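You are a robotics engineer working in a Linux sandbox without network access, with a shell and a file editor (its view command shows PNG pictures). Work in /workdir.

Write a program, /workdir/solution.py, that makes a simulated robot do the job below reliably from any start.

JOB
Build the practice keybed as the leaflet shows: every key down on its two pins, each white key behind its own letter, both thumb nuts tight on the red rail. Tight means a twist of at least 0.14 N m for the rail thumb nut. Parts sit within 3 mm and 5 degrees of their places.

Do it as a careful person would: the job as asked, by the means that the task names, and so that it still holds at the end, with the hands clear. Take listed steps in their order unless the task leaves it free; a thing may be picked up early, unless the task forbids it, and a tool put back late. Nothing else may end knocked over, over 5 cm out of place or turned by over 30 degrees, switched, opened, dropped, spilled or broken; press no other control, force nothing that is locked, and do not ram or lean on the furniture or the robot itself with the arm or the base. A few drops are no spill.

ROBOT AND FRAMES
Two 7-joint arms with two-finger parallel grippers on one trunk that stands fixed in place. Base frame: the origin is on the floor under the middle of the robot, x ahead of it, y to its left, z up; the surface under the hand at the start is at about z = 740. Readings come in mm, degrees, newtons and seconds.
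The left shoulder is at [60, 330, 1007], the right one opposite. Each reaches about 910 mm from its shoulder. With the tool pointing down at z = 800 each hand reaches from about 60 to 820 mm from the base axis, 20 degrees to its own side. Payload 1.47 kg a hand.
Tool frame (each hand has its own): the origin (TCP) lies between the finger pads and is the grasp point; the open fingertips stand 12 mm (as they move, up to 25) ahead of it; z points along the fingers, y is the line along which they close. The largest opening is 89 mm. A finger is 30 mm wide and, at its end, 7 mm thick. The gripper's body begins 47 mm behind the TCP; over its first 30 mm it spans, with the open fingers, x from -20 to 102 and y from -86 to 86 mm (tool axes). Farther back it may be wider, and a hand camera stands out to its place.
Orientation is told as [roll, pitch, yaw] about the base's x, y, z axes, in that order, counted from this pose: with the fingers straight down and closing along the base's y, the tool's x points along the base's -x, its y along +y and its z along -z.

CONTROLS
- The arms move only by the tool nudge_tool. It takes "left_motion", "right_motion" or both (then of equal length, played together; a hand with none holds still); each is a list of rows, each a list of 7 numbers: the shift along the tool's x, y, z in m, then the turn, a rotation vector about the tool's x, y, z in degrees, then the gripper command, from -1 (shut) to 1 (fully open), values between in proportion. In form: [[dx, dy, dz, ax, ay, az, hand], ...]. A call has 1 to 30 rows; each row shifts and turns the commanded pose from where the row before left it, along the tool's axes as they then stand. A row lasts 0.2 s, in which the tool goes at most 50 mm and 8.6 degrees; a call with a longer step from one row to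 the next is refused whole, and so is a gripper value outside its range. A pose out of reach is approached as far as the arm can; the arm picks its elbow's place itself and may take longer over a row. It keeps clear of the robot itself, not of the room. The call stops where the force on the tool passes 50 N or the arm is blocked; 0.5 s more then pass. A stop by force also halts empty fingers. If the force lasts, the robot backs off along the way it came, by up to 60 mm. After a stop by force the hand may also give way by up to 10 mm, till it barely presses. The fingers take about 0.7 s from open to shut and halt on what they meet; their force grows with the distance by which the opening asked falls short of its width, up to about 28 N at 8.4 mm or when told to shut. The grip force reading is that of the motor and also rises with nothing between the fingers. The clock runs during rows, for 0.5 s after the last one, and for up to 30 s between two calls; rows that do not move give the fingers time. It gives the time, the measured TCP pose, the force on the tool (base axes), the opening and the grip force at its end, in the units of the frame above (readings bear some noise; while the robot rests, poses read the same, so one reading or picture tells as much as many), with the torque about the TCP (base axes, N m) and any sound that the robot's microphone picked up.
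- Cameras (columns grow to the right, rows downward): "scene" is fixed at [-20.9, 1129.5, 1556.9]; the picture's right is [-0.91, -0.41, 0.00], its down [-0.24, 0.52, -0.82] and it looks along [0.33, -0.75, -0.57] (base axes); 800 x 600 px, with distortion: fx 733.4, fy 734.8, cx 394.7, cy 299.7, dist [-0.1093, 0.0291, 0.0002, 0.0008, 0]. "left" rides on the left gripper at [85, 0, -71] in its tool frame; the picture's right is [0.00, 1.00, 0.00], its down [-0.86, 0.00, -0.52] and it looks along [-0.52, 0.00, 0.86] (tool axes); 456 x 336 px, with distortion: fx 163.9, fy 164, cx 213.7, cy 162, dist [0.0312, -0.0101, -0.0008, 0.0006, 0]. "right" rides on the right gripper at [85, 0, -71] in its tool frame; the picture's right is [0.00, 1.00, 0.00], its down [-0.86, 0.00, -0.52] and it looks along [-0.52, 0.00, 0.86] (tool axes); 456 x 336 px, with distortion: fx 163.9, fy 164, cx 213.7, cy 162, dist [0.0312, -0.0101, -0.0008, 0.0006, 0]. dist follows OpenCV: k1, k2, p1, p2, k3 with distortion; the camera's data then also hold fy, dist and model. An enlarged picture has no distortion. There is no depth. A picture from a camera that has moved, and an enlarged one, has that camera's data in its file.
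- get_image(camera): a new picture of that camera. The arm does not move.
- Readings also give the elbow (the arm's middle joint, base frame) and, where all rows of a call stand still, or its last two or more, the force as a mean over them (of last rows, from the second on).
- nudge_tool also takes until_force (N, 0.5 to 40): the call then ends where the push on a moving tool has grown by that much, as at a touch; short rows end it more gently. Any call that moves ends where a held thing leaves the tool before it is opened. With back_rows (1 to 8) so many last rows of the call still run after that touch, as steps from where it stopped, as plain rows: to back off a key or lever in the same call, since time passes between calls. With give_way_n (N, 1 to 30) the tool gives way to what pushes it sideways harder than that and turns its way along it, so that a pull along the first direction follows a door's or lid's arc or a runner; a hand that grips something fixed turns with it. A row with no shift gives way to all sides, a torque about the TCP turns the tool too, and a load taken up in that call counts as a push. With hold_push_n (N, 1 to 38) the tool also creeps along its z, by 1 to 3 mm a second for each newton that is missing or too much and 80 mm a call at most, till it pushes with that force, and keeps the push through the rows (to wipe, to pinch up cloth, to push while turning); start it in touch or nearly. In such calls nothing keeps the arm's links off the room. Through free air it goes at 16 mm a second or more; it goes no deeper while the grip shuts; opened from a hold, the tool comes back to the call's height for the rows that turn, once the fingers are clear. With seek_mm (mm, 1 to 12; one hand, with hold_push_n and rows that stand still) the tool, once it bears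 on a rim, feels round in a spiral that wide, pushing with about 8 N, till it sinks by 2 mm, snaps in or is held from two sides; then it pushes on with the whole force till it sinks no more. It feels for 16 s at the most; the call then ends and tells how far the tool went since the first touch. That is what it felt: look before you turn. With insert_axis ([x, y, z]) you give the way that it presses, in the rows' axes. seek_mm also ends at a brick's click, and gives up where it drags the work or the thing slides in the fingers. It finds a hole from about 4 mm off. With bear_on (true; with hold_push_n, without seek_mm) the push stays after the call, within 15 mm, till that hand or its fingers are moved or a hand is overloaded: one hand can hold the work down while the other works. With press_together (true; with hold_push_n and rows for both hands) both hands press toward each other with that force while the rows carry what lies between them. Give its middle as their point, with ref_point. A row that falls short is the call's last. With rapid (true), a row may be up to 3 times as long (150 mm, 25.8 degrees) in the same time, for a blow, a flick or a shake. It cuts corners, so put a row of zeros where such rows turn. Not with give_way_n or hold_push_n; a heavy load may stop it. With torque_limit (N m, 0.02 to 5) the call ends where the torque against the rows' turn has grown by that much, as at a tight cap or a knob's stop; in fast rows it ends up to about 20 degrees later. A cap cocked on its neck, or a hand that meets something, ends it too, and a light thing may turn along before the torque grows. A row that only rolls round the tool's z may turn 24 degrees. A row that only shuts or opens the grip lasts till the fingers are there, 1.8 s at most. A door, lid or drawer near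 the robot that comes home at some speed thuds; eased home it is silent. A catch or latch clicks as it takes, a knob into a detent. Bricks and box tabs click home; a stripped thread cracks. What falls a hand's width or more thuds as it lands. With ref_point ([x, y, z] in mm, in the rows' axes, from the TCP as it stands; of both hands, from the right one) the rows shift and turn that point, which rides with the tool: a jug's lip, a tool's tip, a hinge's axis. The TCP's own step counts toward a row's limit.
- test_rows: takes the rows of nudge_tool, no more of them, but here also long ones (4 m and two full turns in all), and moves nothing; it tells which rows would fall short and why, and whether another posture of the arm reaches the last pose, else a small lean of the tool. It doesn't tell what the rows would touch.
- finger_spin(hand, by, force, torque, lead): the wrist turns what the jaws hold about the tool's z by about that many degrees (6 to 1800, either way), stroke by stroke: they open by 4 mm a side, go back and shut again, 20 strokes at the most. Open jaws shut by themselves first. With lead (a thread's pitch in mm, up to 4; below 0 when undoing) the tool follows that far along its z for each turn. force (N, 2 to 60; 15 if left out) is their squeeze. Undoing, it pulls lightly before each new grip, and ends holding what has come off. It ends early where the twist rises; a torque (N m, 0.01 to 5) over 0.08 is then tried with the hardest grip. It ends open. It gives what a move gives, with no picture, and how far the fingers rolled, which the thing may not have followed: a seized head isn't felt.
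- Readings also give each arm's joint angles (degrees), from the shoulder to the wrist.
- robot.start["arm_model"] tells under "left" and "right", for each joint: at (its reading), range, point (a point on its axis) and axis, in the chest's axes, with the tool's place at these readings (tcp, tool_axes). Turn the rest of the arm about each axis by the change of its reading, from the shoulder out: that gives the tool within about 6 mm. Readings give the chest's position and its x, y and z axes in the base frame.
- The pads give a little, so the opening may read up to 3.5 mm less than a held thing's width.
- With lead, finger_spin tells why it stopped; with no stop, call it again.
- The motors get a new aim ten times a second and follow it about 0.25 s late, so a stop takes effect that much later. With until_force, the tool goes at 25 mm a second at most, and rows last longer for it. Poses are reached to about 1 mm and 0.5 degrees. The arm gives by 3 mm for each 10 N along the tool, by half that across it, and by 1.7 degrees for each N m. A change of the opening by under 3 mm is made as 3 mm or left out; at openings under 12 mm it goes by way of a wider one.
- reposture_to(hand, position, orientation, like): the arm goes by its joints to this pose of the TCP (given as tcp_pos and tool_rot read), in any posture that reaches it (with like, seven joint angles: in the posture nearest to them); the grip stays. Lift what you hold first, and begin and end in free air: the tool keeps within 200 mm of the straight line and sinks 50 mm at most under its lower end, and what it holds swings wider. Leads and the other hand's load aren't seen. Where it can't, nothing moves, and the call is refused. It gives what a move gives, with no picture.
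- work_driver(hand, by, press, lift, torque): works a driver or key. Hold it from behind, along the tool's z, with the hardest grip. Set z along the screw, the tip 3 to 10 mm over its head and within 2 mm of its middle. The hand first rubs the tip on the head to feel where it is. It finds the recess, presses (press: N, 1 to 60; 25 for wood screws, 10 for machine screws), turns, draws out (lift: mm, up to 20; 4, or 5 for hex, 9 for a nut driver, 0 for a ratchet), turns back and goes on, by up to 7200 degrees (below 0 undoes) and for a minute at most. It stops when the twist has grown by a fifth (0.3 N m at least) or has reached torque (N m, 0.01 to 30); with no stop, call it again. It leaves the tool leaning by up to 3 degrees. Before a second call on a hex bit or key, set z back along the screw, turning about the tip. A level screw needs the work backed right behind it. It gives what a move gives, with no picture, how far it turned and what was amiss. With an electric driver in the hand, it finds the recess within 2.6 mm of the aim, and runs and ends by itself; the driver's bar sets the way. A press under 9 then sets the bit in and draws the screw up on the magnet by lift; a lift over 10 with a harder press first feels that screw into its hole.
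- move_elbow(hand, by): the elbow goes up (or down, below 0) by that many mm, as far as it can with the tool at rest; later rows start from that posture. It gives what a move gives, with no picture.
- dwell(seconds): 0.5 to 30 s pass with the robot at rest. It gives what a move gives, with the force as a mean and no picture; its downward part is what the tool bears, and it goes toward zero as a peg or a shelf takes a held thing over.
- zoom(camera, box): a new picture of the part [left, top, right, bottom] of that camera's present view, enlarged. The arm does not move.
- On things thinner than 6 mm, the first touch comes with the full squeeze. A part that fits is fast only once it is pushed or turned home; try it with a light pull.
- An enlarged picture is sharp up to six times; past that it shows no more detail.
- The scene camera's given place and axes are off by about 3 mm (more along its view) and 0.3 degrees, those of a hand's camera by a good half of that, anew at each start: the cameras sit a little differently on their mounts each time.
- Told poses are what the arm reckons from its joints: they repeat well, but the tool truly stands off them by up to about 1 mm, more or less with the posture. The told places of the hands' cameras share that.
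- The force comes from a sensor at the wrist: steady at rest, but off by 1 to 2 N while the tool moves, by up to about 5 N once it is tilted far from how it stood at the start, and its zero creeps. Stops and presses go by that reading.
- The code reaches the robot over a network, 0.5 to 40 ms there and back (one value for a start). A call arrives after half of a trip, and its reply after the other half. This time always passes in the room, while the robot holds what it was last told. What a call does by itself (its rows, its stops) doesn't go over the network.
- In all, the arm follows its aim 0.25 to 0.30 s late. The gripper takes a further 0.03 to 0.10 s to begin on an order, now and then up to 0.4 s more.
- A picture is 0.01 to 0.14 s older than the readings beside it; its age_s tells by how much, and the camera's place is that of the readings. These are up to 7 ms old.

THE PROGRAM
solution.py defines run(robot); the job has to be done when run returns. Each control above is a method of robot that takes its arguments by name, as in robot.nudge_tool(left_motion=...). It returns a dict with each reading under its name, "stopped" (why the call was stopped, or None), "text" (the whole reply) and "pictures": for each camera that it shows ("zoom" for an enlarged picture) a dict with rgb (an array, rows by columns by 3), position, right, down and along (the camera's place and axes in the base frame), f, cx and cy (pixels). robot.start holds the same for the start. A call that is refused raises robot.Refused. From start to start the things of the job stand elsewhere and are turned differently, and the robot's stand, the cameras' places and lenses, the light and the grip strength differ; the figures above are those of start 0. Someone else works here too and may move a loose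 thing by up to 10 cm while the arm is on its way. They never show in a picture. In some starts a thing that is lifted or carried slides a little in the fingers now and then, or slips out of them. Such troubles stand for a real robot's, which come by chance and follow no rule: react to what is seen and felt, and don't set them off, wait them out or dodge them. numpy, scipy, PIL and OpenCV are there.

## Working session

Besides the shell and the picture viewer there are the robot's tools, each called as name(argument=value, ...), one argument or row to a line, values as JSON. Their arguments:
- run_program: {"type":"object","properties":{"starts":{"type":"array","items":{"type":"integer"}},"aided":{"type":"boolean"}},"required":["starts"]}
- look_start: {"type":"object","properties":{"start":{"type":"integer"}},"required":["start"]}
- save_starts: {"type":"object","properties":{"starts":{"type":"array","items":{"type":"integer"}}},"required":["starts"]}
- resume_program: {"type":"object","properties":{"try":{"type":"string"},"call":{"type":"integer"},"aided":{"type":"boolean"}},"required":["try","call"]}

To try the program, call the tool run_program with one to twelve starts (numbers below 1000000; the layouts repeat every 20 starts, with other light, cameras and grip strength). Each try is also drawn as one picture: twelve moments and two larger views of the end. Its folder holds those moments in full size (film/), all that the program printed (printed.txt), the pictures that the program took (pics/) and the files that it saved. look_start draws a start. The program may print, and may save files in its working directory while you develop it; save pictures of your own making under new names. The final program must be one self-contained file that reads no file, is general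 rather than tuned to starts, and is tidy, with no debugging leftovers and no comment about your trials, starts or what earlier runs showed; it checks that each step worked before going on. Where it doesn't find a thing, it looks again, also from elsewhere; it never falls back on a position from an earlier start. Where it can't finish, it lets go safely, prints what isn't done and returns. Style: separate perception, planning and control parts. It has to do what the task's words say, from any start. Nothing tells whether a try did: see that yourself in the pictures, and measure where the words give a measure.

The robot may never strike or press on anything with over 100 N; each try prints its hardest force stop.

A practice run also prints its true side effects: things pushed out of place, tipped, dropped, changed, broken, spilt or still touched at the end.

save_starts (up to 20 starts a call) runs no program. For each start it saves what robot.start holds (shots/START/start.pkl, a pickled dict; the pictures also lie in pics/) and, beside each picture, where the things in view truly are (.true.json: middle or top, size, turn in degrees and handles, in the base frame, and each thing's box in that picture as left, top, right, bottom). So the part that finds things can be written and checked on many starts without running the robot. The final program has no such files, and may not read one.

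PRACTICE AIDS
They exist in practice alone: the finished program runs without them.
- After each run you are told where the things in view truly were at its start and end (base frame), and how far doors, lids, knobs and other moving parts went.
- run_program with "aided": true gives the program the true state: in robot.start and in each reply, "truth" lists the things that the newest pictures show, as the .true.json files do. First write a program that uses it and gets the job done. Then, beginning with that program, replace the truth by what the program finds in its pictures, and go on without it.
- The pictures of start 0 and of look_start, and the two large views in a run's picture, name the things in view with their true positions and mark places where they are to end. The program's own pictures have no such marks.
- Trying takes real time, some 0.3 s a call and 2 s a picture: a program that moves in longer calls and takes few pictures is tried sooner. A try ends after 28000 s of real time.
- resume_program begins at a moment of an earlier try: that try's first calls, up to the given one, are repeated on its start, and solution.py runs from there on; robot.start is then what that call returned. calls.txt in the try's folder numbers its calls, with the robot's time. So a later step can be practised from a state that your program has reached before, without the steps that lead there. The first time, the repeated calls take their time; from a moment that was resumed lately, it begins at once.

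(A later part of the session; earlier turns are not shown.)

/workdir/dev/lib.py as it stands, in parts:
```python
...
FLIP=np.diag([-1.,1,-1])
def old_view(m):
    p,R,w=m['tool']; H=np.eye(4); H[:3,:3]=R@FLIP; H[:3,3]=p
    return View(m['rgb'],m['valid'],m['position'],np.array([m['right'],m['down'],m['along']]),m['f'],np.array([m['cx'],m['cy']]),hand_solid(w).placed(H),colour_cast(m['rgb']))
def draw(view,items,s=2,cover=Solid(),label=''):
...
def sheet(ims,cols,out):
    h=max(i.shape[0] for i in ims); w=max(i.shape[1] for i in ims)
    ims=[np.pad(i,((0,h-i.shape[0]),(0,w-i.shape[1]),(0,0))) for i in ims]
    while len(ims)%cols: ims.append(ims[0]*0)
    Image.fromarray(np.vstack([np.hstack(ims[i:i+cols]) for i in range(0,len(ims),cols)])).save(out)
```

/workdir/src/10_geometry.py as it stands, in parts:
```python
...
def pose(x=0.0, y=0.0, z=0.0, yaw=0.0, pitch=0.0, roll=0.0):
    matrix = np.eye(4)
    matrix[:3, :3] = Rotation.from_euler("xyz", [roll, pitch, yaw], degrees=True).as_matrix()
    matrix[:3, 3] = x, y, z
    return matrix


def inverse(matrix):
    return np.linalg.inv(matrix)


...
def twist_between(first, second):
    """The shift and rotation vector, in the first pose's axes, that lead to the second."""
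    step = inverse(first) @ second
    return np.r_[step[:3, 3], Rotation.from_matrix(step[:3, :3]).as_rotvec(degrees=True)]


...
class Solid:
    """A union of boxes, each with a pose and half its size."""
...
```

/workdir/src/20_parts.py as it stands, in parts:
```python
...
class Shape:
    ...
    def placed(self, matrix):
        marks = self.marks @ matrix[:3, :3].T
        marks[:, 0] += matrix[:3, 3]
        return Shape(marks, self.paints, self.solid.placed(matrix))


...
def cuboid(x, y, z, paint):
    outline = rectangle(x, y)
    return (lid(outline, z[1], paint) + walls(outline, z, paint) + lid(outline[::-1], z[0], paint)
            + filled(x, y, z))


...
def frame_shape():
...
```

```bash
cd /workdir; cat src/30_perception.py
```

```text
# ======================================================================================
# Perception
# ======================================================================================

def chroma_and_light(rgb, blur):
    red, green, blue = cv2.split(np.log(cv2.GaussianBlur(rgb.astype(np.float32), (0, 0), blur) + 8))
    return np.stack([red - green, green - blue]), (red + green + blue) / 3


def colour_cast(rgb):
    """How far the mat's colour in this picture is from its true one; None without a mat."""
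    chroma, light = chroma_and_light(rgb, 1.5)
    chroma, centre = chroma[:, (light > 4.0) & (light < 5.1)].T, MAT_CHROMA
    for radius in (0.11, 0.09, 0.07, 0.06):
        near = chroma[np.linalg.norm(chroma - centre, axis=1) < radius]
        if len(near) < 0.05 * light.size:
            return None
        centre = np.median(near, axis=0)
    return centre - MAT_CHROMA


class View:
    """A pinhole picture with its camera's place, and what stands between it and the room."""

    def __init__(self, rgb, valid, eye, axes, focal, centre, own_hand, cast):
        self.rgb = rgb.astype(np.float32)
        self.valid = cv2.erode(valid.astype(np.uint8), np.ones((7, 7)), borderValue=0)
        self.eye, self.axes, self.focal, self.centre = eye, axes, focal, centre
        self.own_hand = own_hand
        self._chroma, self._light = chroma_and_light(rgb, 0.7)
        if cast is not None:
            self._chroma -= cast[:, None, None]
        self._paints = {}

    def project(self, points):
        local = (points - self.eye) @ self.axes.T
        return self.centre + self.focal * local[..., :2] / np.maximum(local[..., 2:], 1e-3)

    @staticmethod
    def sample(image, pixels):
        grid = np.clip(pixels, -9, 9999).astype(np.float32).reshape(len(pixels), -1, 2)
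        values = cv2.remap(image, grid, None, cv2.INTER_LINEAR)
        return values.reshape(pixels.shape[:-1] + image.shape[2:])

    def shows(self, points):
        return self.sample(self.valid, self.project(points)) > 0

    def paint(self, index):
        """For each pixel, from 0 to 1, how well it fits that paint."""
        if index not in self._paints:
            self._paints[index] = (self._match(PAINT_NAMES[index]) * self.valid).astype(np.float32)
        return self._paints[index]

    def _match(self, name):
        if name == "hole":
            around = cv2.morphologyEx(self._light, cv2.MORPH_CLOSE, np.ones((25, 25)))
            return (np.clip((around - self._light - 0.15) / 0.25, 0, 1)
                    * np.clip((4.9 - self._light) / 0.4, 0, 1))
        (u0, v0), (u1, v1), width, (darkest, lightest) = PAINTS[name]
        u, v, du, dv = self._chroma[0] - u0, self._chroma[1] - v0, u1 - u0, v1 - v0
        share = np.clip((u * du + v * dv) / (du * du + dv * dv), 0, 1)
        miss = ((u - share * du) ** 2 + (v - share * dv) ** 2) / width ** 2
        miss += (np.maximum(np.maximum(darkest - self._light, self._light - lightest), 0) / 0.2) ** 2
        match = 1 / (1 + miss * miss)
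        if name == "brass":
            return np.maximum(match, np.clip((self._light - 5.3) / 0.12, 0, 1))
        return match


class Camera:
    """A hand's camera. Windows are [left, top, right, bottom] in tangents from its axis."""

    def __init__(self, robot, side):
        self.robot, self.side, self.cast = robot, side, None
        lens = (robot.start.get("pictures") or {}).get(side)
        lens = lens or robot.get_image(camera=side)["pictures"][side]
        self.size = np.array(lens["rgb"].shape[1::-1], float)
        self.focal, self.middle = lens["f"], np.array([lens["cx"], lens["cy"]])
        self.distortion = [*lens.get("dist", (0, 0))[1::-1], 1]

    def _tiles(self, low, high, zoom):
        tile, half = self.size / self.focal / zoom, self.size / zoom / 2
        counts = np.maximum(1, np.ceil(((high - low) / tile - 0.1) / 0.92)).astype(int)
        rows = [np.linspace(a + 0.48 * t, b - 0.48 * t, n) if n > 1 else [(a + b) / 2]
                for a, b, t, n in zip(low, high, tile, counts)]
        for aim in np.array(list(product(*rows))):
            pixel = self.middle + self.focal * aim * np.polyval(self.distortion, aim @ aim)
            pixel = np.clip(pixel, half, self.size - half)
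            box = [int(round(edge)) for edge in (*(pixel - half), *(pixel + half))]
            yield self.robot.zoom(camera=self.side, box=box)["pictures"]["zoom"]

    def view(self, window, zoom, own_hand):
        """Joins enlarged pictures into one view of the window."""
        low = np.maximum(window[:2], -self.middle / self.focal)
        high = np.minimum(window[2:], (self.size - self.middle) / self.focal)
        focal = self.focal * zoom
        canvas = tuple(((high - low) * focal).astype(int))
        total, weight, places = 0.0, 0.0, []
        for picture in self._tiles(low, high, zoom):
            scale, centre = focal / picture["f"], np.array([picture["cx"], picture["cy"]])
            warp = np.c_[np.eye(2) * scale, -low * focal - scale * centre]
            ramps = [np.minimum(np.minimum(np.arange(n), np.arange(n)[::-1]), 12)
                     for n in picture["rgb"].shape[:2]]
            feather = cv2.warpAffine(np.outer(*ramps).astype(np.float32), warp, canvas)
            total += feather[..., None] * cv2.warpAffine(
                picture["rgb"].astype(np.float32), warp, canvas,
                flags=cv2.INTER_CUBIC, borderMode=cv2.BORDER_REPLICATE)
            weight += feather
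            places.append([picture[key] for key in ("position", "right", "down", "along")])
        eye, *axes = np.mean(places, axis=0)
        rgb = np.clip(total / np.maximum(weight, 1e-6)[..., None], 0, 255)
        if self.cast is None:
            self.cast = colour_cast(rgb)
        return View(rgb, weight > 0, eye, np.array(axes), focal, -low * focal, own_hand, self.cast)


class Outline:
    """The marks of a shape that a view shows at a pose, and the evidence for borders near them."""

    STEP = 0.5

    def __init__(self, view, shape, place, cover, reach, limit=700):
        self.view = view
        marks = shape.placed(place).marks
        point, _, normal, across = marks.transpose(1, 0, 2)
        frontal = (normal * unit(view.eye - point)).sum(axis=1)
        chosen = np.flatnonzero((frontal > 0.12) & view.shows(point))
        self.shown = len(chosen) / max((frontal > 0.12).sum(), 1)
        if len(chosen) > 3 * limit:
            chosen = chosen[np.linspace(0, len(chosen) - 1, 3 * limit).astype(int)]
        point, along, normal, across = marks[chosen].transpose(1, 0, 2)
        pixel = view.project(point)
        tangent = unit(view.project(point + 0.1 * along) - pixel)
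        inward = np.c_[tangent[:, 1], -tangent[:, 0]]
        breadth = ((view.project(point + across) - pixel) * inward).sum(axis=1)
        solid = view.own_hand + cover + shape.solid.placed(place)
        seen = (breadth > 2.5) & ~solid.hides(view.eye, point + 0.1 * normal)
        seen &= ~solid.hides(view.eye, point + 0.1 * normal + 1.5 * unit(across))
        self.count = seen.sum()
        if not self.count:
            return
        self.paints, self.frontal = shape.paints[chosen][seen], frontal[chosen][seen]
        self.offsets = np.arange(-reach, reach + 0.1, self.STEP)
        self._read(pixel[seen], inward[seen], tangent[seen], breadth[seen])
        self._linearise(shape.marks[chosen][seen, 0], place, pixel[seen], inward[seen])

    def _read(self, pixel, inward, tangent, breadth):
        view = self.view
        line = pixel[:, None] + self.offsets[:, None] * inward[:, None]

        def colours(offset):
            return sum(view.sample(view.rgb, line + offset * inward[:, None] + aside * tangent[:, None])
                       for aside in (-1, 0, 1)) / 3

        inner, outer = colours(0.75), colours(-0.75)
        self.slope = np.linalg.norm(inner - outer, axis=2)
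        contrast = self.slope / (np.linalg.norm(inner + outer, axis=2) / 2 + 30)
        step = (np.clip(breadth / 2, 1.5, 3)[:, None] * inward)[:, None]
        self.inside, outside = np.zeros((2, *contrast.shape))
        for paint in np.unique(self.paints):
            rows = self.paints == paint
            self.inside[rows] = view.sample(view.paint(paint), (line + step)[rows])
            outside[rows] = view.sample(view.paint(paint), (line - step)[rows])
        peak = self.slope >= maximum_filter1d(self.slope, 5, axis=1)
        peak[:, [0, -1]] = False
        peak &= view.sample(view.valid, line) > 0
        self.evidence = (peak * contrast ** 2 / (contrast ** 2 + 0.07 ** 2)
                         * (0.1 + 0.9 * self.inside) * (1 - 0.5 * outside))

    def _linearise(self, local, place, pixel, inward):
        """How far each mark moves across its border for each part of a twist."""
        moves = [self.view.project(carry(place @ twist_pose(axis * 0.01), local)) - pixel
                 for axis in np.eye(6)]
        self.jacobian = np.stack([(move * inward).sum(axis=1) for move in moves], axis=1) / 0.01

    def borders(self):
        """The offset of the likeliest border at each mark, and its evidence."""
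        rows = np.arange(self.count)
        nearness = 1 / (1 + (self.offsets / self.offsets[-1]) ** 2)
        best = np.clip((self.evidence * nearness).argmax(axis=1), 1, len(self.offsets) - 2)
        before, peak, after = (self.slope[rows, best + k] for k in (-1, 0, 1))
        fraction = np.clip((before - after) / (2 * (before - 2 * peak + after) - 1e-6), -0.5, 0.5)
        return self.offsets[best] + self.STEP * fraction, self.evidence[rows, best]


@dataclass
class Fit:
    place: np.ndarray
    quality: float = 0.0   # from 0 to 1: how well paints and borders agree with the pictures
    shown: float = 0.0     # the share of its marks that lie within a picture


def outlines(views, shape, place, cover, reach):
    found = (Outline(view, shape, place, cover, reach) for view in views)
    return [outline for outline in found if outline.count >= 8]


def rough_twist(found, spread):
    """Draws twists from a narrowing cloud, for the one that lays most marks on borders."""
    jacobian = np.vstack([outline.jacobian for outline in found])
    paints = np.concatenate([outline.paints for outline in found])
    evidence = np.vstack([outline.evidence for outline in found])
    evidence /= np.sqrt(np.bincount(paints)[paints])[:, None]
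    evidence /= (1 / np.sqrt(np.bincount(paints)[paints])).sum()
    stride = len(paints) // 300 + 1
    jacobian, evidence = jacobian[::stride], evidence[::stride] * stride
    rows, middle = np.arange(len(evidence)), evidence.shape[1] // 2
    draws = np.random.default_rng(0).standard_normal((500, 6))
    draws[0] = 0
    mean, root = np.zeros(6), np.diag(spread)
    for blur in (5, 4, 3, 2.5, 2, 1.5, 1):
        span = int(blur / Outline.STEP) * 2
        table = np.max([np.roll(evidence, k, axis=1) * (1 - abs(k) / (span + 1))
                        for k in range(-span, span + 1)], axis=0)
        table[:, [0, -1]] = 0
        twists = mean + draws @ root.T
        cells = np.rint(twists @ jacobian.T / Outline.STEP).astype(int) + middle
        scores = table[rows, np.clip(cells, 0, 2 * middle)].sum(axis=1)
        elite = twists[np.argsort(0.004 * ((twists / spread) ** 2).sum(axis=1) - scores)[:30]]
        mean = elite[0]
        root = np.linalg.cholesky(1.3 * np.cov(elite.T) + np.diag((0.03 * spread) ** 2))
    return mean


def fine_twist(found, drift, spread):
    """Robust least squares of the borders' offsets, held near the expected pose by the spread."""
    jacobian = np.vstack([outline.jacobian for outline in found])
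    offset, evidence = np.hstack([outline.borders() for outline in found])
    twist, prior = np.zeros(6), 1 / spread ** 2
    for scale in (2.0, 1.2, 0.8, 0.6, 0.5):
        weight = evidence / (1 + ((offset - jacobian @ twist) / scale) ** 2) ** 2
        twist = np.linalg.solve(jacobian.T * weight @ jacobian + np.diag(prior),
                                jacobian.T @ (weight * offset) - prior * drift)
    return twist


def judge(found):
    """The agreement of paints and borders, in which every paint of the shape has a say."""
    paints = np.concatenate([outline.paints for outline in found])
    support = []
    for outline in found:
        near = np.abs(outline.offsets) <= 1.1
        support.append(0.7 * np.minimum(1, 1.6 * outline.evidence[:, near].max(axis=1))
                       + 0.3 * outline.inside[:, near].mean(axis=1))
    weights = np.concatenate([outline.frontal for outline in found]) ** 2
    totals = np.bincount(paints, weights)
    means = np.bincount(paints, weights * np.concatenate(support)) / (totals + 1e-9)
    return np.exp(np.average(np.log(means + 0.01), weights=np.minimum(totals, 25)))


def fit(views, shape, expected, spread, cover=Solid()):
    """Finds a shape near its expected pose; the spread is along and about the shape's own axes."""
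    spread = np.array(spread, float)
    found = outlines(views, shape, expected, cover, 1)
    if not found:
        return Fit(expected)
    blur = max(np.percentile(np.linalg.norm(o.jacobian * spread, axis=1), 80) for o in found)
    found = outlines(views, shape, expected, cover, int(np.clip(2.5 * blur, 6, 45)))
    place = expected @ twist_pose(rough_twist(found, spread))
    for reach in (5, 3, 2):
        found = outlines(views, shape, place, cover, reach)
        if not found:
            return Fit(expected)
        place = place @ twist_pose(fine_twist(found, twist_between(expected, place), spread))
    found = outlines(views, shape, place, cover, 2)
    if not found:
        return Fit(expected)
    return Fit(place, judge(found), max(outline.shown for outline in found))


class Scanner:
    """Slides the upward faces of a shape over a view, at every turn, to propose where it lies."""

    CELL, RANGE, MARGIN = 2.5, 380.0, 64

    def __init__(self, view, level):
        self.view, self.level, self._layers = view, level, {}
        cells = np.arange(-self.RANGE, self.RANGE + 1, self.CELL)
        ahead = view.eye + view.axes[2] * 0.4 * (view.eye[2] - level)
        grid = np.stack(np.meshgrid(ahead[0] + cells, ahead[1] + cells, level, indexing="ij"), -1)[:, :, 0]
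        x, y, height, width = np.array(cv2.boundingRect(view.shows(grid).astype(np.uint8)))[[1, 0, 3, 2]]
        self.grid = grid[x:x + height, y:y + width]

    def _layer(self, paint, z, inside):
        key = paint, z, inside
        if key not in self._layers:
            layer = self.view.sample(self.view.paint(paint), self.view.project(self.grid + (0, 0, z)))
            if inside:
                layer = (layer + cv2.dilate(layer, np.ones((3, 3)))) / 2
            padding = (self.MARGIN + 1, self.MARGIN + 1), (0, self.MARGIN)
            self._layers[key] = np.pad(layer, padding).ravel()
        return self._layers[key]

    def _probes(self, shape):
        """Points that should show a face's paint, and points beside the face that should not."""
        upward = shape.marks[:, 2, 2] > 0.95
        paints = np.unique(shape.paints[upward])
        for paint in paints:
            marks = shape.marks[upward & (shape.paints == paint)]
            marks = marks[np.linspace(0, len(marks), min(len(marks) // 6 + 3, 16),
                                      endpoint=False).astype(int)]
            for point, _, _, across in marks:
                depth = np.linalg.norm(across)
                for offset, sign in ((min(depth / 2, 5), 1.0), (-5, -0.6)):
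                    weight = 1000 * sign / len(marks) / len(paints)
                    layer = self._layer(paint, round(point[2]), sign > 0)
                    yield (point + across / depth * offset)[:2], (layer * weight).astype(np.int16)

    def proposals(self, shape, period, count):
        """The best few poses, each with its score."""
        if not self.grid.size:
            return []
        points, layers = zip(*self._probes(shape))
        rows, columns = self.grid.shape[:2]
        stride = columns + self.MARGIN
        best, turn = np.zeros((2, rows * stride), np.int16)
        for yaw in range(0, int(period), 3):
            total = np.zeros_like(best)
            cells = np.rint(np.array(points) @ pose(yaw=yaw)[:2, :2].T / self.CELL).astype(int)
            for start, layer in zip((cells[:, 0] + self.MARGIN + 1) * stride + cells[:, 1], layers):
                total += layer[start:start + total.size]
            turn[total > best] = yaw
            np.maximum(best, total, out=best)
        best, turn = (values.reshape(rows, stride)[:, :columns].copy() for values in (best, turn))
        places, least = [], max(350, 0.6 * best.max())
        while len(places) < count and best.max() > least:
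            i, j = np.unravel_index(best.argmax(), best.shape)
            places.append((best[i, j], pose(*self.grid[i, j], yaw=turn[i, j])))
            cv2.circle(best, (int(j), int(i)), 7, 0, -1)
        return places


FLAT, ASKEW = (3, 3, 2, 0.7, 0.7, 2), (5, 5, 7, 5, 7, 4)
LIKELY, CERTAIN = 0.52, 0.68


@dataclass(eq=False)
class Item:
    """A loose part as it was last seen."""
    kind: Kind
    place: np.ndarray
    trust: float

    @property
    def solid(self):
        return self.kind.shape.solid.placed(self.place)

    @property
    def roll(self):
        """The quarter turn about its length that it lies at."""
        return 90 * round(np.degrees(np.arctan2(self.place[2, 1], self.place[2, 2])) / 90) % 360

    def overlaps(self, solid):
        core = Solid(self.solid.poses, 0.4 * self.solid.halves)
        return solid.gap(core.points(step=10)) < -1


def resting(kind, roll):
    """The pose of a part that lies at this roll, on and about the origin."""
    corners = carry(pose(roll=roll), kind.corners)
    return pose(0, -(corners[:, 1].max() + corners[:, 1].min()) / 2, -corners[:, 2].min(), roll=roll)


def examine(view, kind, place, cover, flat_first=True):
    """Fits a loose part near a pose: as lying flat, or else askew on something."""
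    rest = resting(kind, Item(kind, place, 0).roll)
    shape, start = kind.shape.placed(rest), place @ inverse(rest)
    best = fit([view], shape, start, FLAT, cover) if flat_first else Fit(start)
    if 0.25 < best.quality < 0.85 or not flat_first:
        askew = fit([view], shape, start, ASKEW, cover)
        askew = fit([view], shape, askew.place, np.array(ASKEW) / 2, cover)
        if askew.quality > best.quality + 0.04:
            best = askew
    trust = best.quality * min(1.0, 0.4 + 0.7 * best.shown)
    return Item(kind, best.place @ rest, trust)


def distinct(items):
    """The items without those that overlap a more trusted one."""
    kept = []
    for item in sorted(items, key=lambda item: -item.trust):
        if not any(item.overlaps(other.solid) or other.overlaps(item.solid) for other in kept):
            kept.append(item)
    return kept


def detect(view, kinds, levels, cover, rolls=(0,)):
    """The parts of these kinds that lie in the view, at one of these heights and rolls."""
    proposals, items = [], []
    for level in levels:
        scanner = Scanner(view, level)
        for kind, roll in product(kinds, rolls):
            if roll < kind.period:
                rest = resting(kind, roll)
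                found = scanner.proposals(kind.shape.placed(rest), kind.period, kind.count + 1)
                proposals += [Item(kind, place @ rest, score) for score, place in found]
    for proposal in sorted(proposals, key=lambda proposal: -proposal.trust):
        if not proposal.overlaps(sum((item.solid for item in items if item.trust > 0.8), cover)):
            items.append(examine(view, proposal.kind, proposal.place, cover))
    return distinct(item for item in items if item.trust > LIKELY and not item.overlaps(cover))


def detect_frame(view, shape, level):
    """The likeliest fit of the frame, with what is built on it, anywhere in the view."""
    proposals = Scanner(view, level).proposals(shape, 360, 3)
    fits = [fit([view], shape, place, (4, 4, 5, 0.3, 0.3, 2)) for _, place in proposals]
    return max(fits, key=lambda found: found.quality * found.shown, default=Fit(pose()))
```

```bash
cd /workdir; cat dev/lib.py; echo ------; cat dev/base.py; echo ------; cat dev/gather.py; echo -----; cat dev/e2.py; echo ----; cat /tmp/t4.py
```

```text
import pickle,glob,sys,time,os
for f in sorted(glob.glob('/workdir/src/[1-6]*.py')): exec(compile(open(f).read(),f,'exec'))
from PIL import Image
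np.set_printoptions(suppress=True,linewidth=170,precision=2)
FLIP=np.diag([-1.,1,-1])
def old_view(m):
    p,R,w=m['tool']; H=np.eye(4); H[:3,:3]=R@FLIP; H[:3,3]=p
    return View(m['rgb'],m['valid'],m['position'],np.array([m['right'],m['down'],m['along']]),m['f'],np.array([m['cx'],m['cy']]),hand_solid(w).placed(H),colour_cast(m['rgb']))
def draw(view,items,s=2,cover=Solid(),label=''):
    im=cv2.resize(view.rgb.astype(np.uint8),None,fx=s,fy=s,interpolation=cv2.INTER_CUBIC)
    for it in items:
        shape,place,txt=it[:3]; cov=it[3] if len(it)>3 else cover
        m=shape.placed(place).marks; P=m[:,0]
        ok=((m[:,2]*unit(view.eye-P)).sum(1)>.12)&view.shows(P)
        ok[ok]=~(view.own_hand+cov+shape.solid.placed(place)).hides(view.eye,P[ok]+.1*m[ok,2]) if ok.any() else False
        for u,v in view.project(P[ok]): cv2.circle(im,(int((u+.5)*s),int((v+.5)*s)),1 if s>1.6 else 0,(0,255,0),-1)
        u,v=np.clip(view.project(place[:3,3]),0,1e4); cv2.putText(im,txt,(int(u*s)+8,int(v*s)),0,.45,(255,0,255),1,cv2.LINE_AA)
    cv2.putText(im,label,(4,14),0,.5,(255,255,0),1,cv2.LINE_AA)
    return im
def sheet(ims,cols,out):
    h=max(i.shape[0] for i in ims); w=max(i.shape[1] for i in ims)
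    ims=[np.pad(i,((0,h-i.shape[0]),(0,w-i.shape[1]),(0,0))) for i in ims]
    while len(ims)%cols: ims.append(ims[0]*0)
    Image.fromarray(np.vstack([np.hstack(ims[i:i+cols]) for i in range(0,len(ims),cols)])).save(out)
------
import numpy as np, time, pickle
from scipy.spatial.transform import Rotation as Rot
R0=np.diag([-1.,1,-1])
def rpy(r,p,y): return Rot.from_euler('xyz',[r,p,y],degrees=True).as_matrix()@R0
class Arm:
    def __init__(s,robot,side,st):
        s.r=robot; s.side=side; s.st=st; s.g=1.0; s.sync()
    def sync(s): s.cp=s.pos(); s.cR=s.rot()
    def pos(s): return np.array(s.st[s.side+'_tcp_pos'])
    def rot(s): return rpy(*s.st[s.side+'_tool_rot'])
    def show(s,tag=''):
        print(s.side,tag,np.round(s.cp,1),'->',s.pos(),s.st[s.side+'_tool_rot'],s.st['stopped'],'F',s.st[s.side+'_contact_force'],'T',s.st[s.side+'_wrist_torque'],'w',s.st[s.side+'_gripper_width'],s.st[s.side+'_gripper_force'],'t',s.st['time'])
        ex=[l for l in s.st['text'].split('\n') if not l.startswith(('left','right','time','chest'))]
        if ex: print('   ',ex)
    def dwell(s,t=0.5):
        s.st=s.r.dwell(seconds=t); s.show('dwell')
    def go(s,p=None,R=None,g=None,step=45,extra=0,**kw):
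        p0=s.cp; Ra=s.cR; R=Ra if R is None else R; p=p0 if p is None else np.array(p,float)
        if g is not None: s.g=g
        rv=Rot.from_matrix(Ra.T@R).as_rotvec(degrees=True)
        n=int(max(1,np.ceil(np.linalg.norm(p-p0)/step),np.ceil(np.linalg.norm(rv)/8)))
        rows=[];Rc=Ra
        for i in range(n):
            rows.append([*(Rc.T@(p-p0)/n/1000),*(rv/n),s.g]); Rc=Rc@Rot.from_rotvec(rv/n,degrees=True).as_matrix()
        rows+=[[0,0,0,0,0,0,s.g]]*extra
        rows=[[float(x) for x in r] for r in rows]
        t=time.time()
        for i in range(0,len(rows),30):
            s.st=s.r.nudge_tool(**{s.side+'_motion':rows[i:i+30]},**kw)
        s.cp=p; s.cR=R
        s.show('go')
        if s.st['stopped']: s.sync()
        return s.st
SH=[]
def shot(robot,cam,tag):
    p=robot.get_image(camera=cam)['pictures'][cam]; SH.append((tag,p)); return p
def zoom_at(robot,cam,pic,P,k,tag=''):
    d=np.array(P)-pic['position']; z=d@pic['along']
    u=pic['cx']+pic['f']*(d@pic['right'])/z; v=pic['cy']+pic['f']*(d@pic['down'])/z
    H,W=pic['rgb'].shape[:2]; w=W/k/2; h=H/k/2
    u=np.clip(u,w,W-w); v=np.clip(v,h,H-h)
    r=robot.zoom(camera=cam,box=[int(u-w),int(v-h),int(u+w),int(v+h)])
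    SH.append((tag,r['pictures']['zoom']))
    return r['pictures']['zoom']
def save(): pickle.dump(SH,open('shots.pkl','wb'))
------
import cv2
def mosaic(robot,cam,lens,rect,k):
    H,W=lens['rgb'].shape[:2]; f=lens['f']*k
    x0,y0,x1,y1=rect
    x0=max(x0,-lens['cx']/lens['f']); x1=min(x1,(W-lens['cx'])/lens['f']); y0=max(y0,-lens['cy']/lens['f']); y1=min(y1,(H-lens['cy'])/lens['f'])
    w,h=W/f,H/f
    def centres(a,b,s):
        n=max(1,int(np.ceil((b-a-0.06*s)/(0.92*s))))
        return [(a+b)/2] if n==1 else np.linspace(a+.48*s,b-.48*s,n)
    size=(int((x1-x0)*f),int((y1-y0)*f)); tot=np.zeros(size[::-1]+(3,),np.float32); wt=np.zeros(size[::-1],np.float32); ps=[]
    for y in centres(y0,y1,h):
        for x in centres(x0,x1,w):
            r2=x*x+y*y; s=1+lens['dist'][0]*r2+lens['dist'][1]*r2*r2
            u=np.clip(lens['cx']+lens['f']*x*s,W/k/2,W-W/k/2); v=np.clip(lens['cy']+lens['f']*y*s,H/k/2,H-H/k/2)
            p=robot.zoom(camera=cam,box=[round(u-W/k/2),round(v-H/k/2),round(u+W/k/2),round(v+H/k/2)])['pictures']['zoom']; ps.append(p)
            a=f/p['f']; M=np.array([[a,0,-x0*f-a*p['cx']],[0,a,-y0*f-a*p['cy']]])
            hh,ww=p['rgb'].shape[:2]
            fe=np.outer(np.minimum(np.minimum(np.arange(hh),np.arange(hh)[::-1]),12),np.minimum(np.minimum(np.arange(ww),np.arange(ww)[::-1]),12)).astype(np.float32)
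            fw=cv2.warpAffine(fe,M,size); tot+=cv2.warpAffine(p['rgb'].astype(np.float32),M,size,flags=cv2.INTER_CUBIC,borderMode=cv2.BORDER_REPLICATE)*fw[...,None]; wt+=fw
    out={k:np.mean([p[k] for p in ps],0) for k in('position','right','down','along')}
    out.update(rgb=np.clip(tot/np.maximum(wt,1e-6)[...,None]+.5,0,255).astype(np.uint8),f=f,cx=-x0*f,cy=-y0*f,valid=wt>0,n=len(ps),jit=np.ptp([p['position'] for p in ps],axis=0))
    return out
def run(robot):
    L=Arm(robot,'left',robot.start); R=Arm(robot,'right',robot.start); P=robot.start['pictures']
    T=robot.start['truth']; fx,fy,_=T[0]['centre']; out={'truth':T,'start':P}
    def look(A,tag,rect,k):
        out[tag]=m=mosaic(robot,A.side,P[A.side],rect,k); m['tool']=(A.pos(),A.rot(),A.st[A.side+'_gripper_width']); m['side']=A.side; print(tag,m['n'],m['jit'])
    R.go([fx-10,fy-280,1080],rpy(0,0,0),extra=2); look(R,'survey_r',(-.8,-1,.8,.3),1.8)
    L.go([fx-10,fy+280,1080],rpy(0,0,0),extra=2); look(L,'survey_l',(-.8,-1,.8,.3),1.8)
    cb=[t['centre'] for t in T if t['name']=='cheek block']; cb.sort(key=lambda c:c[1])
    L.go([cb[-1][0]+20,cb[-1][1],900],extra=2); look(L,'block_l',(-.6,-1,.6,.3),2.2)
    L.go([fx-90,fy+290,880],extra=2); look(L,'keys_l',(-.6,-1,.6,.3),2.2)
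    L.go([fx-10,fy+20,950],extra=2); look(L,'frame_l',(-.6,-1,.6,.3),2.2)
    R.go([fx+90,fy-280,900],extra=2); look(R,'nuts_r',(-.6,-1,.6,.3),2.2)
    R.go([fx-90,fy-250,880],extra=2); look(R,'keys_r',(-.6,-1,.6,.3),2.2)
    pickle.dump(out,open('data.pkl','wb'))
-----
def run(robot):
    out={'truth':robot.start['truth']}
    for side in('left','right'):
        A=Arm(robot,side,robot.start); A.show=lambda *a:None
        fx,fy,_=out['truth'][0]['centre']; s=1 if side=='left' else -1
        A.go([fx-20,fy+s*60,1050],rpy(0,0,0)); A.go([fx-20,fy+s*60,900],extra=2)
        def look(tag,rect,k):
            out[tag+'_'+side[0]]=m=mosaic(robot,side,robot.start['pictures'][side],rect,k); m['tool']=(A.pos(),A.rot(),A.st[side+'_gripper_width']); m['side']=side
        look('frame',(-.7,-.95,.7,.55),2)
        A.go([fx-60,fy+s*300,1050],g=-.4,extra=3)
        look('f27',(-.4,-.2,.4,.4),3.4)
        A.go([fx-60,fy+s*400,1050],g=1,extra=3)
        look('f89',(-.65,-.1,.65,.7),2.1)
    pickle.dump(out,open('data.pkl','wb'))
----
exec(open('/workdir/dev/lib.py').read())
ims=[]
for f in sorted(glob.glob('runs/006_*/data.pkl')):
    d=pickle.load(open(f,'rb')); T=d['truth']; t=time.time()
    v=old_view(d['frame_l']); F=detect_frame(v,FRAME,752); t=time.time()-t
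    V=[old_view(d[k]) for k in('survey_l','survey_r')]
    L=fit(V,LEAFLET,levelled(F.place)@pose(125),(20,25,1,.3,1.5,4)); L2=fit(V,LEAFLET,L.place,(4,6,1,.3,1.5,1))
    print(f[9:-9],T[0]['centre'],T[0]['yaw']+90,F.place[:3,3],round(heading(F.place),1),round(F.quality,2),round(F.shown,2),round(t,1),'leaf',twist_between(F.place,L2.place),round(L2.quality,2))
    if len(ims)<4: ims+=[draw(v,[(FRAME,F.place,'')]),draw(V[0],[(LEAFLET,L2.place,'')])]
sheet(ims,2,'/tmp/a.png')
```

View /workdir/start0/pics/000_scene.png

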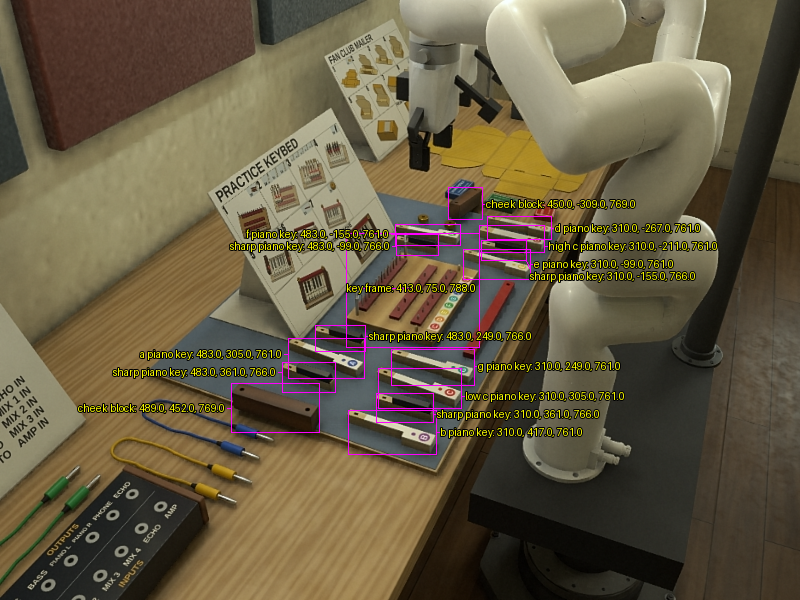

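```bash
cd /workdir; cat > /tmp/f1.py <<'E'
exec(open('/workdir/dev/lib.py').read())
ims=[]
for f in sorted(glob.glob('runs/008_*/data.pkl'))[:2]:
    d=pickle.load(open(f,'rb'))
    for k in('frame_l','f27_l','f89_l'):
        ims.append(d[k]['rgb']); print(k,d[k]['rgb'].shape,d[k]['tool'][2],d[k]['n'])
sheet(ims,3,'/tmp/a.png')
E
python3 /tmp/f1.py
```

```text
frame_l (491, 458, 3) 88.8 4
f27_l (334, 445, 3) 26.9 2
f89_l (275, 447, 3) 88.8 2
frame_l (491, 458, 3) 88.8 4
f27_l (334, 445, 3) 26.3 2
f89_l (275, 447, 3) 88.8 2
```

View /tmp/a.png

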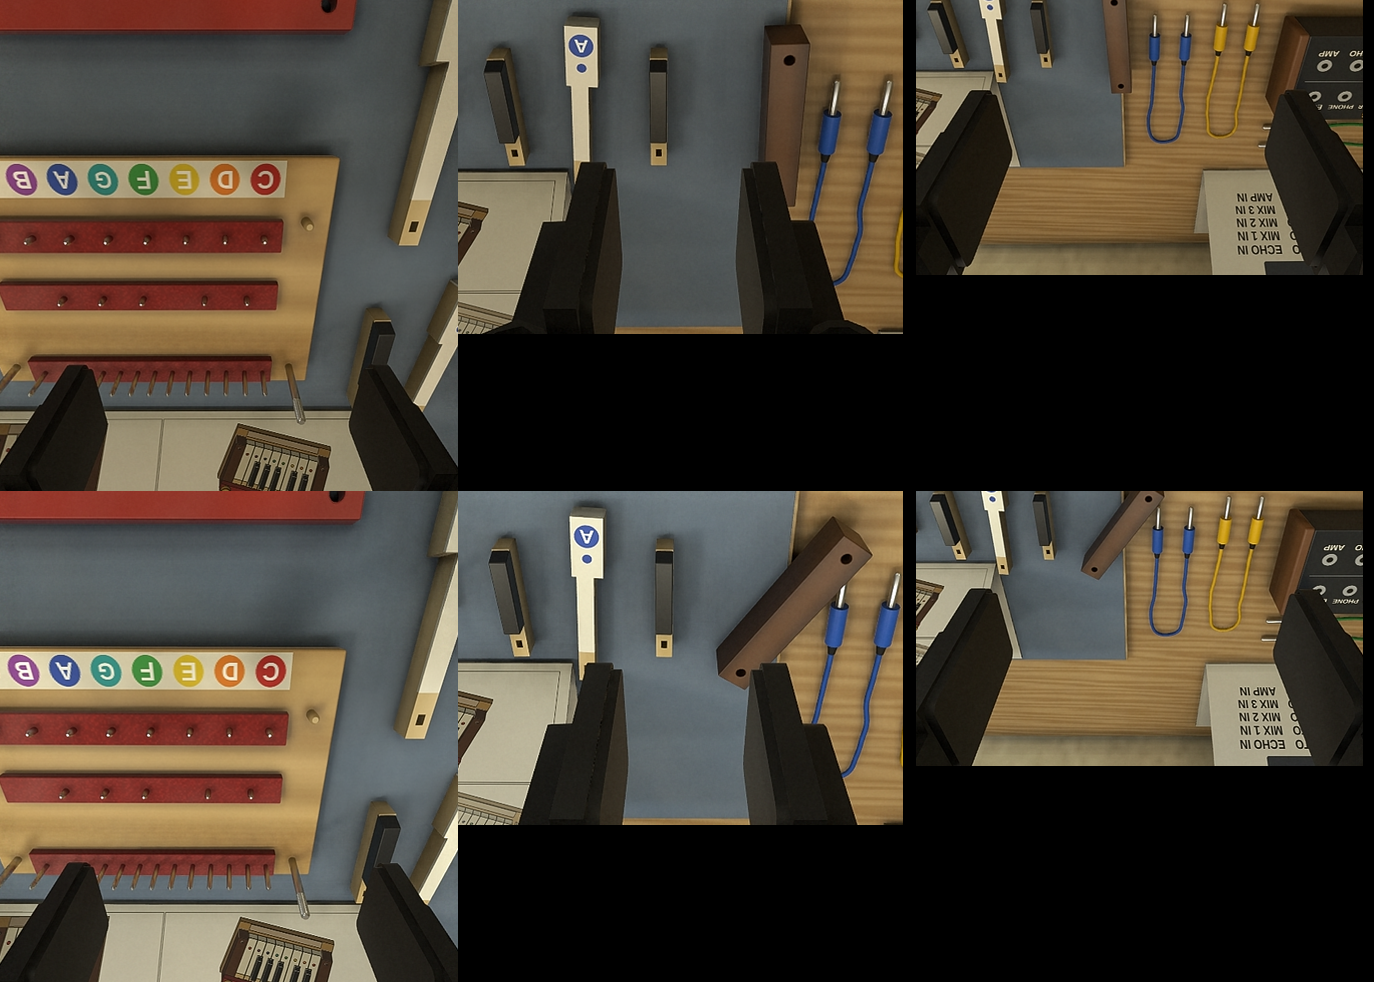

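```bash
cd /workdir; cat > /tmp/f2.py <<'E'
exec(open('/workdir/dev/lib.py').read())
PAINTS['finger']=((0,0),(0.01,0.01),0.4,(0,3.9)); PAINT_NAMES.insert(len(PAINTS)-1,'finger')
FRAME=frame_shape()
def fingers(xh=15.5,yi=44.4,th=6.5,zt=-12,top=10):
    f=cuboid((-xh,xh),(yi,yi+th),(zt,top),'finger'); return f+f.placed(pose(yaw=180))
ims=[]
for f in sorted(glob.glob('runs/008_*/data.pkl')):
    d=pickle.load(open(f,'rb')); T=d['truth'][0]
    for s in 'lr':
        v=old_view(d['frame_'+s]); tp=pose(*T['centre'][:2],752,yaw=T['yaw']+90)
        F=fit([v],FRAME,tp,(4,4,4,.3,.3,1)); F=fit([v],FRAME,F.place,(4,4,4,.3,.3,1))
        m=d['f89_'+s]; v=old_view(m); v.own_hand=Solid(); p,R,w=m['tool']; H=np.eye(4); H[:3,:3]=R@FLIP; H[:3,3]=p
        S=fingers(); G=fit([v],S,H,(3,3,3,.1,.1,.1)); G=fit([v],S,G.place,(3,3,3,.1,.1,.1))
        print(f[9:-9],s,T['centre'],twist_between(tp,F.place),twist_between(H,G.place),round(G.quality,2), inverse(H)[:3]@np.r_[v.eye,1])
        if len(ims)<2: ims.append(draw(v,[(S,G.place,'')],s=3.5))
sheet(ims,1,'/tmp/a.png')
E
python3 /tmp/f2.py
```

```text
start0 l [413.0, 75.0, 788.0] [-0.06 -1.56  0.86 -0.26 -0.06  0.15] [-0.93 -0.61 -0.55 -0.03 -0.    0.03] 0.44 [-84.78  -0.31  70.25]
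start0 r [413.0, 75.0, 788.0] [-2.04  0.41  1.    0.06  0.03  0.04] [-2.28 -0.16  0.61  0.02  0.   -0.01] 0.44 [-85.3    0.18  71.9 ]
start168 l [413.0, 75.0, 788.0] [-0.84  1.52  3.46  0.05 -0.03 -0.14] [-1.42  1.05  3.84  0.04 -0.   -0.04] 0.46 [-84.9    0.02  70.6 ]
start168 r [413.0, 75.0, 788.0] [ 0.41 -0.83  4.54 -0.03 -0.17  0.12] [-0.14 -0.66  4.22 -0.02 -0.    0.01] 0.48 [-85.22  -0.25  71.85]
start189 l [463.0, 125.0, 788.0] [-3.17  2.06  4.   -0.11  0.02 -0.02] [-2.88  1.52  3.51 -0.03 -0.    0.02] 0.51 [-84.88   0.32  70.55]
start189 r [463.0, 125.0, 788.0] [-1.67 -0.04  0.84 -0.13 -0.1   0.02] [-2.15  0.23  0.62 -0.03  0.    0.03] 0.43 [-85.07  -0.2   72.05]
start21 l [515.0, 78.0, 788.0] [-2.99 -0.32  1.08 -0.07  0.22  0.5 ] [-2.4   0.58  0.76 -0.07 -0.    0.05] 0.41 [-85.4    0.32  70.1 ]
start21 r [515.0, 78.0, 788.0] [ 0.02 -0.69  4.51 -0.07 -0.2   0.35] [-0.71 -0.44  4.34  0.03 -0.01 -0.04] 0.41 [-84.55  -0.35  71.7 ]
start210 l [440.0, 177.0, 788.0] [ 0.41  0.5  -1.19 -0.09 -0.07 -0.08] [ 0.96  1.01 -1.33 -0.03  0.    0.02] 0.43 [-84.85   0.17  70.5 ]
start210 r [440.0, 177.0, 788.0] [-2.84 -0.37  3.77 -0.16 -0.15  0.03] [-2.6  -0.75  3.06 -0.03 -0.01  0.03] 0.45 [-85.1   -0.12  71.6 ]
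start231 l [513.0, 125.0, 788.0] [ 0.37 -0.03 -1.83  0.11  0.11  0.04] [ 0.36  0.09 -0.84 -0.02 -0.01  0.01] 0.41 [-85.   -0.6  70.7]
start231 r [513.0, 125.0, 788.0] [-3.14  0.53  3.45  0.14  0.09  0.24] [-3.06  0.45  2.68  0.   -0.    0.01] 0.38 [-85.45   0.53  71.5 ]
start42 l [422.0, 75.0, 788.0] [ 1.77 -0.36  3.26 -0.2   0.12  0.09] [ 0.64  0.37  2.25 -0.03 -0.    0.02] 0.41 [-85.05   0.47  70.8 ]
start42 r [422.0, 75.0, 788.0] [ 0.68 -1.82  1.02 -0.19 -0.06 -0.12] [-0.56 -1.15  1.53 -0.03 -0.    0.01] 0.38 [-84.98  -0.05  71.8 ]
start84 l [420.0, 173.0, 788.0] [-0.51 -0.72  3.94  0.2  -0.09  0.23] [-0.56  0.1   3.55 -0.   -0.01  0.  ] 0.46 [-85.18   0.02  70.35]
start84 r [420.0, 173.0, 788.0] [-0.26 -1.49  0.54 -0.36  0.    0.47] [-0.51  0.4   2.02 -0.02 -0.01  0.01] 0.45 [-85.05   0.48  71.5 ]
```

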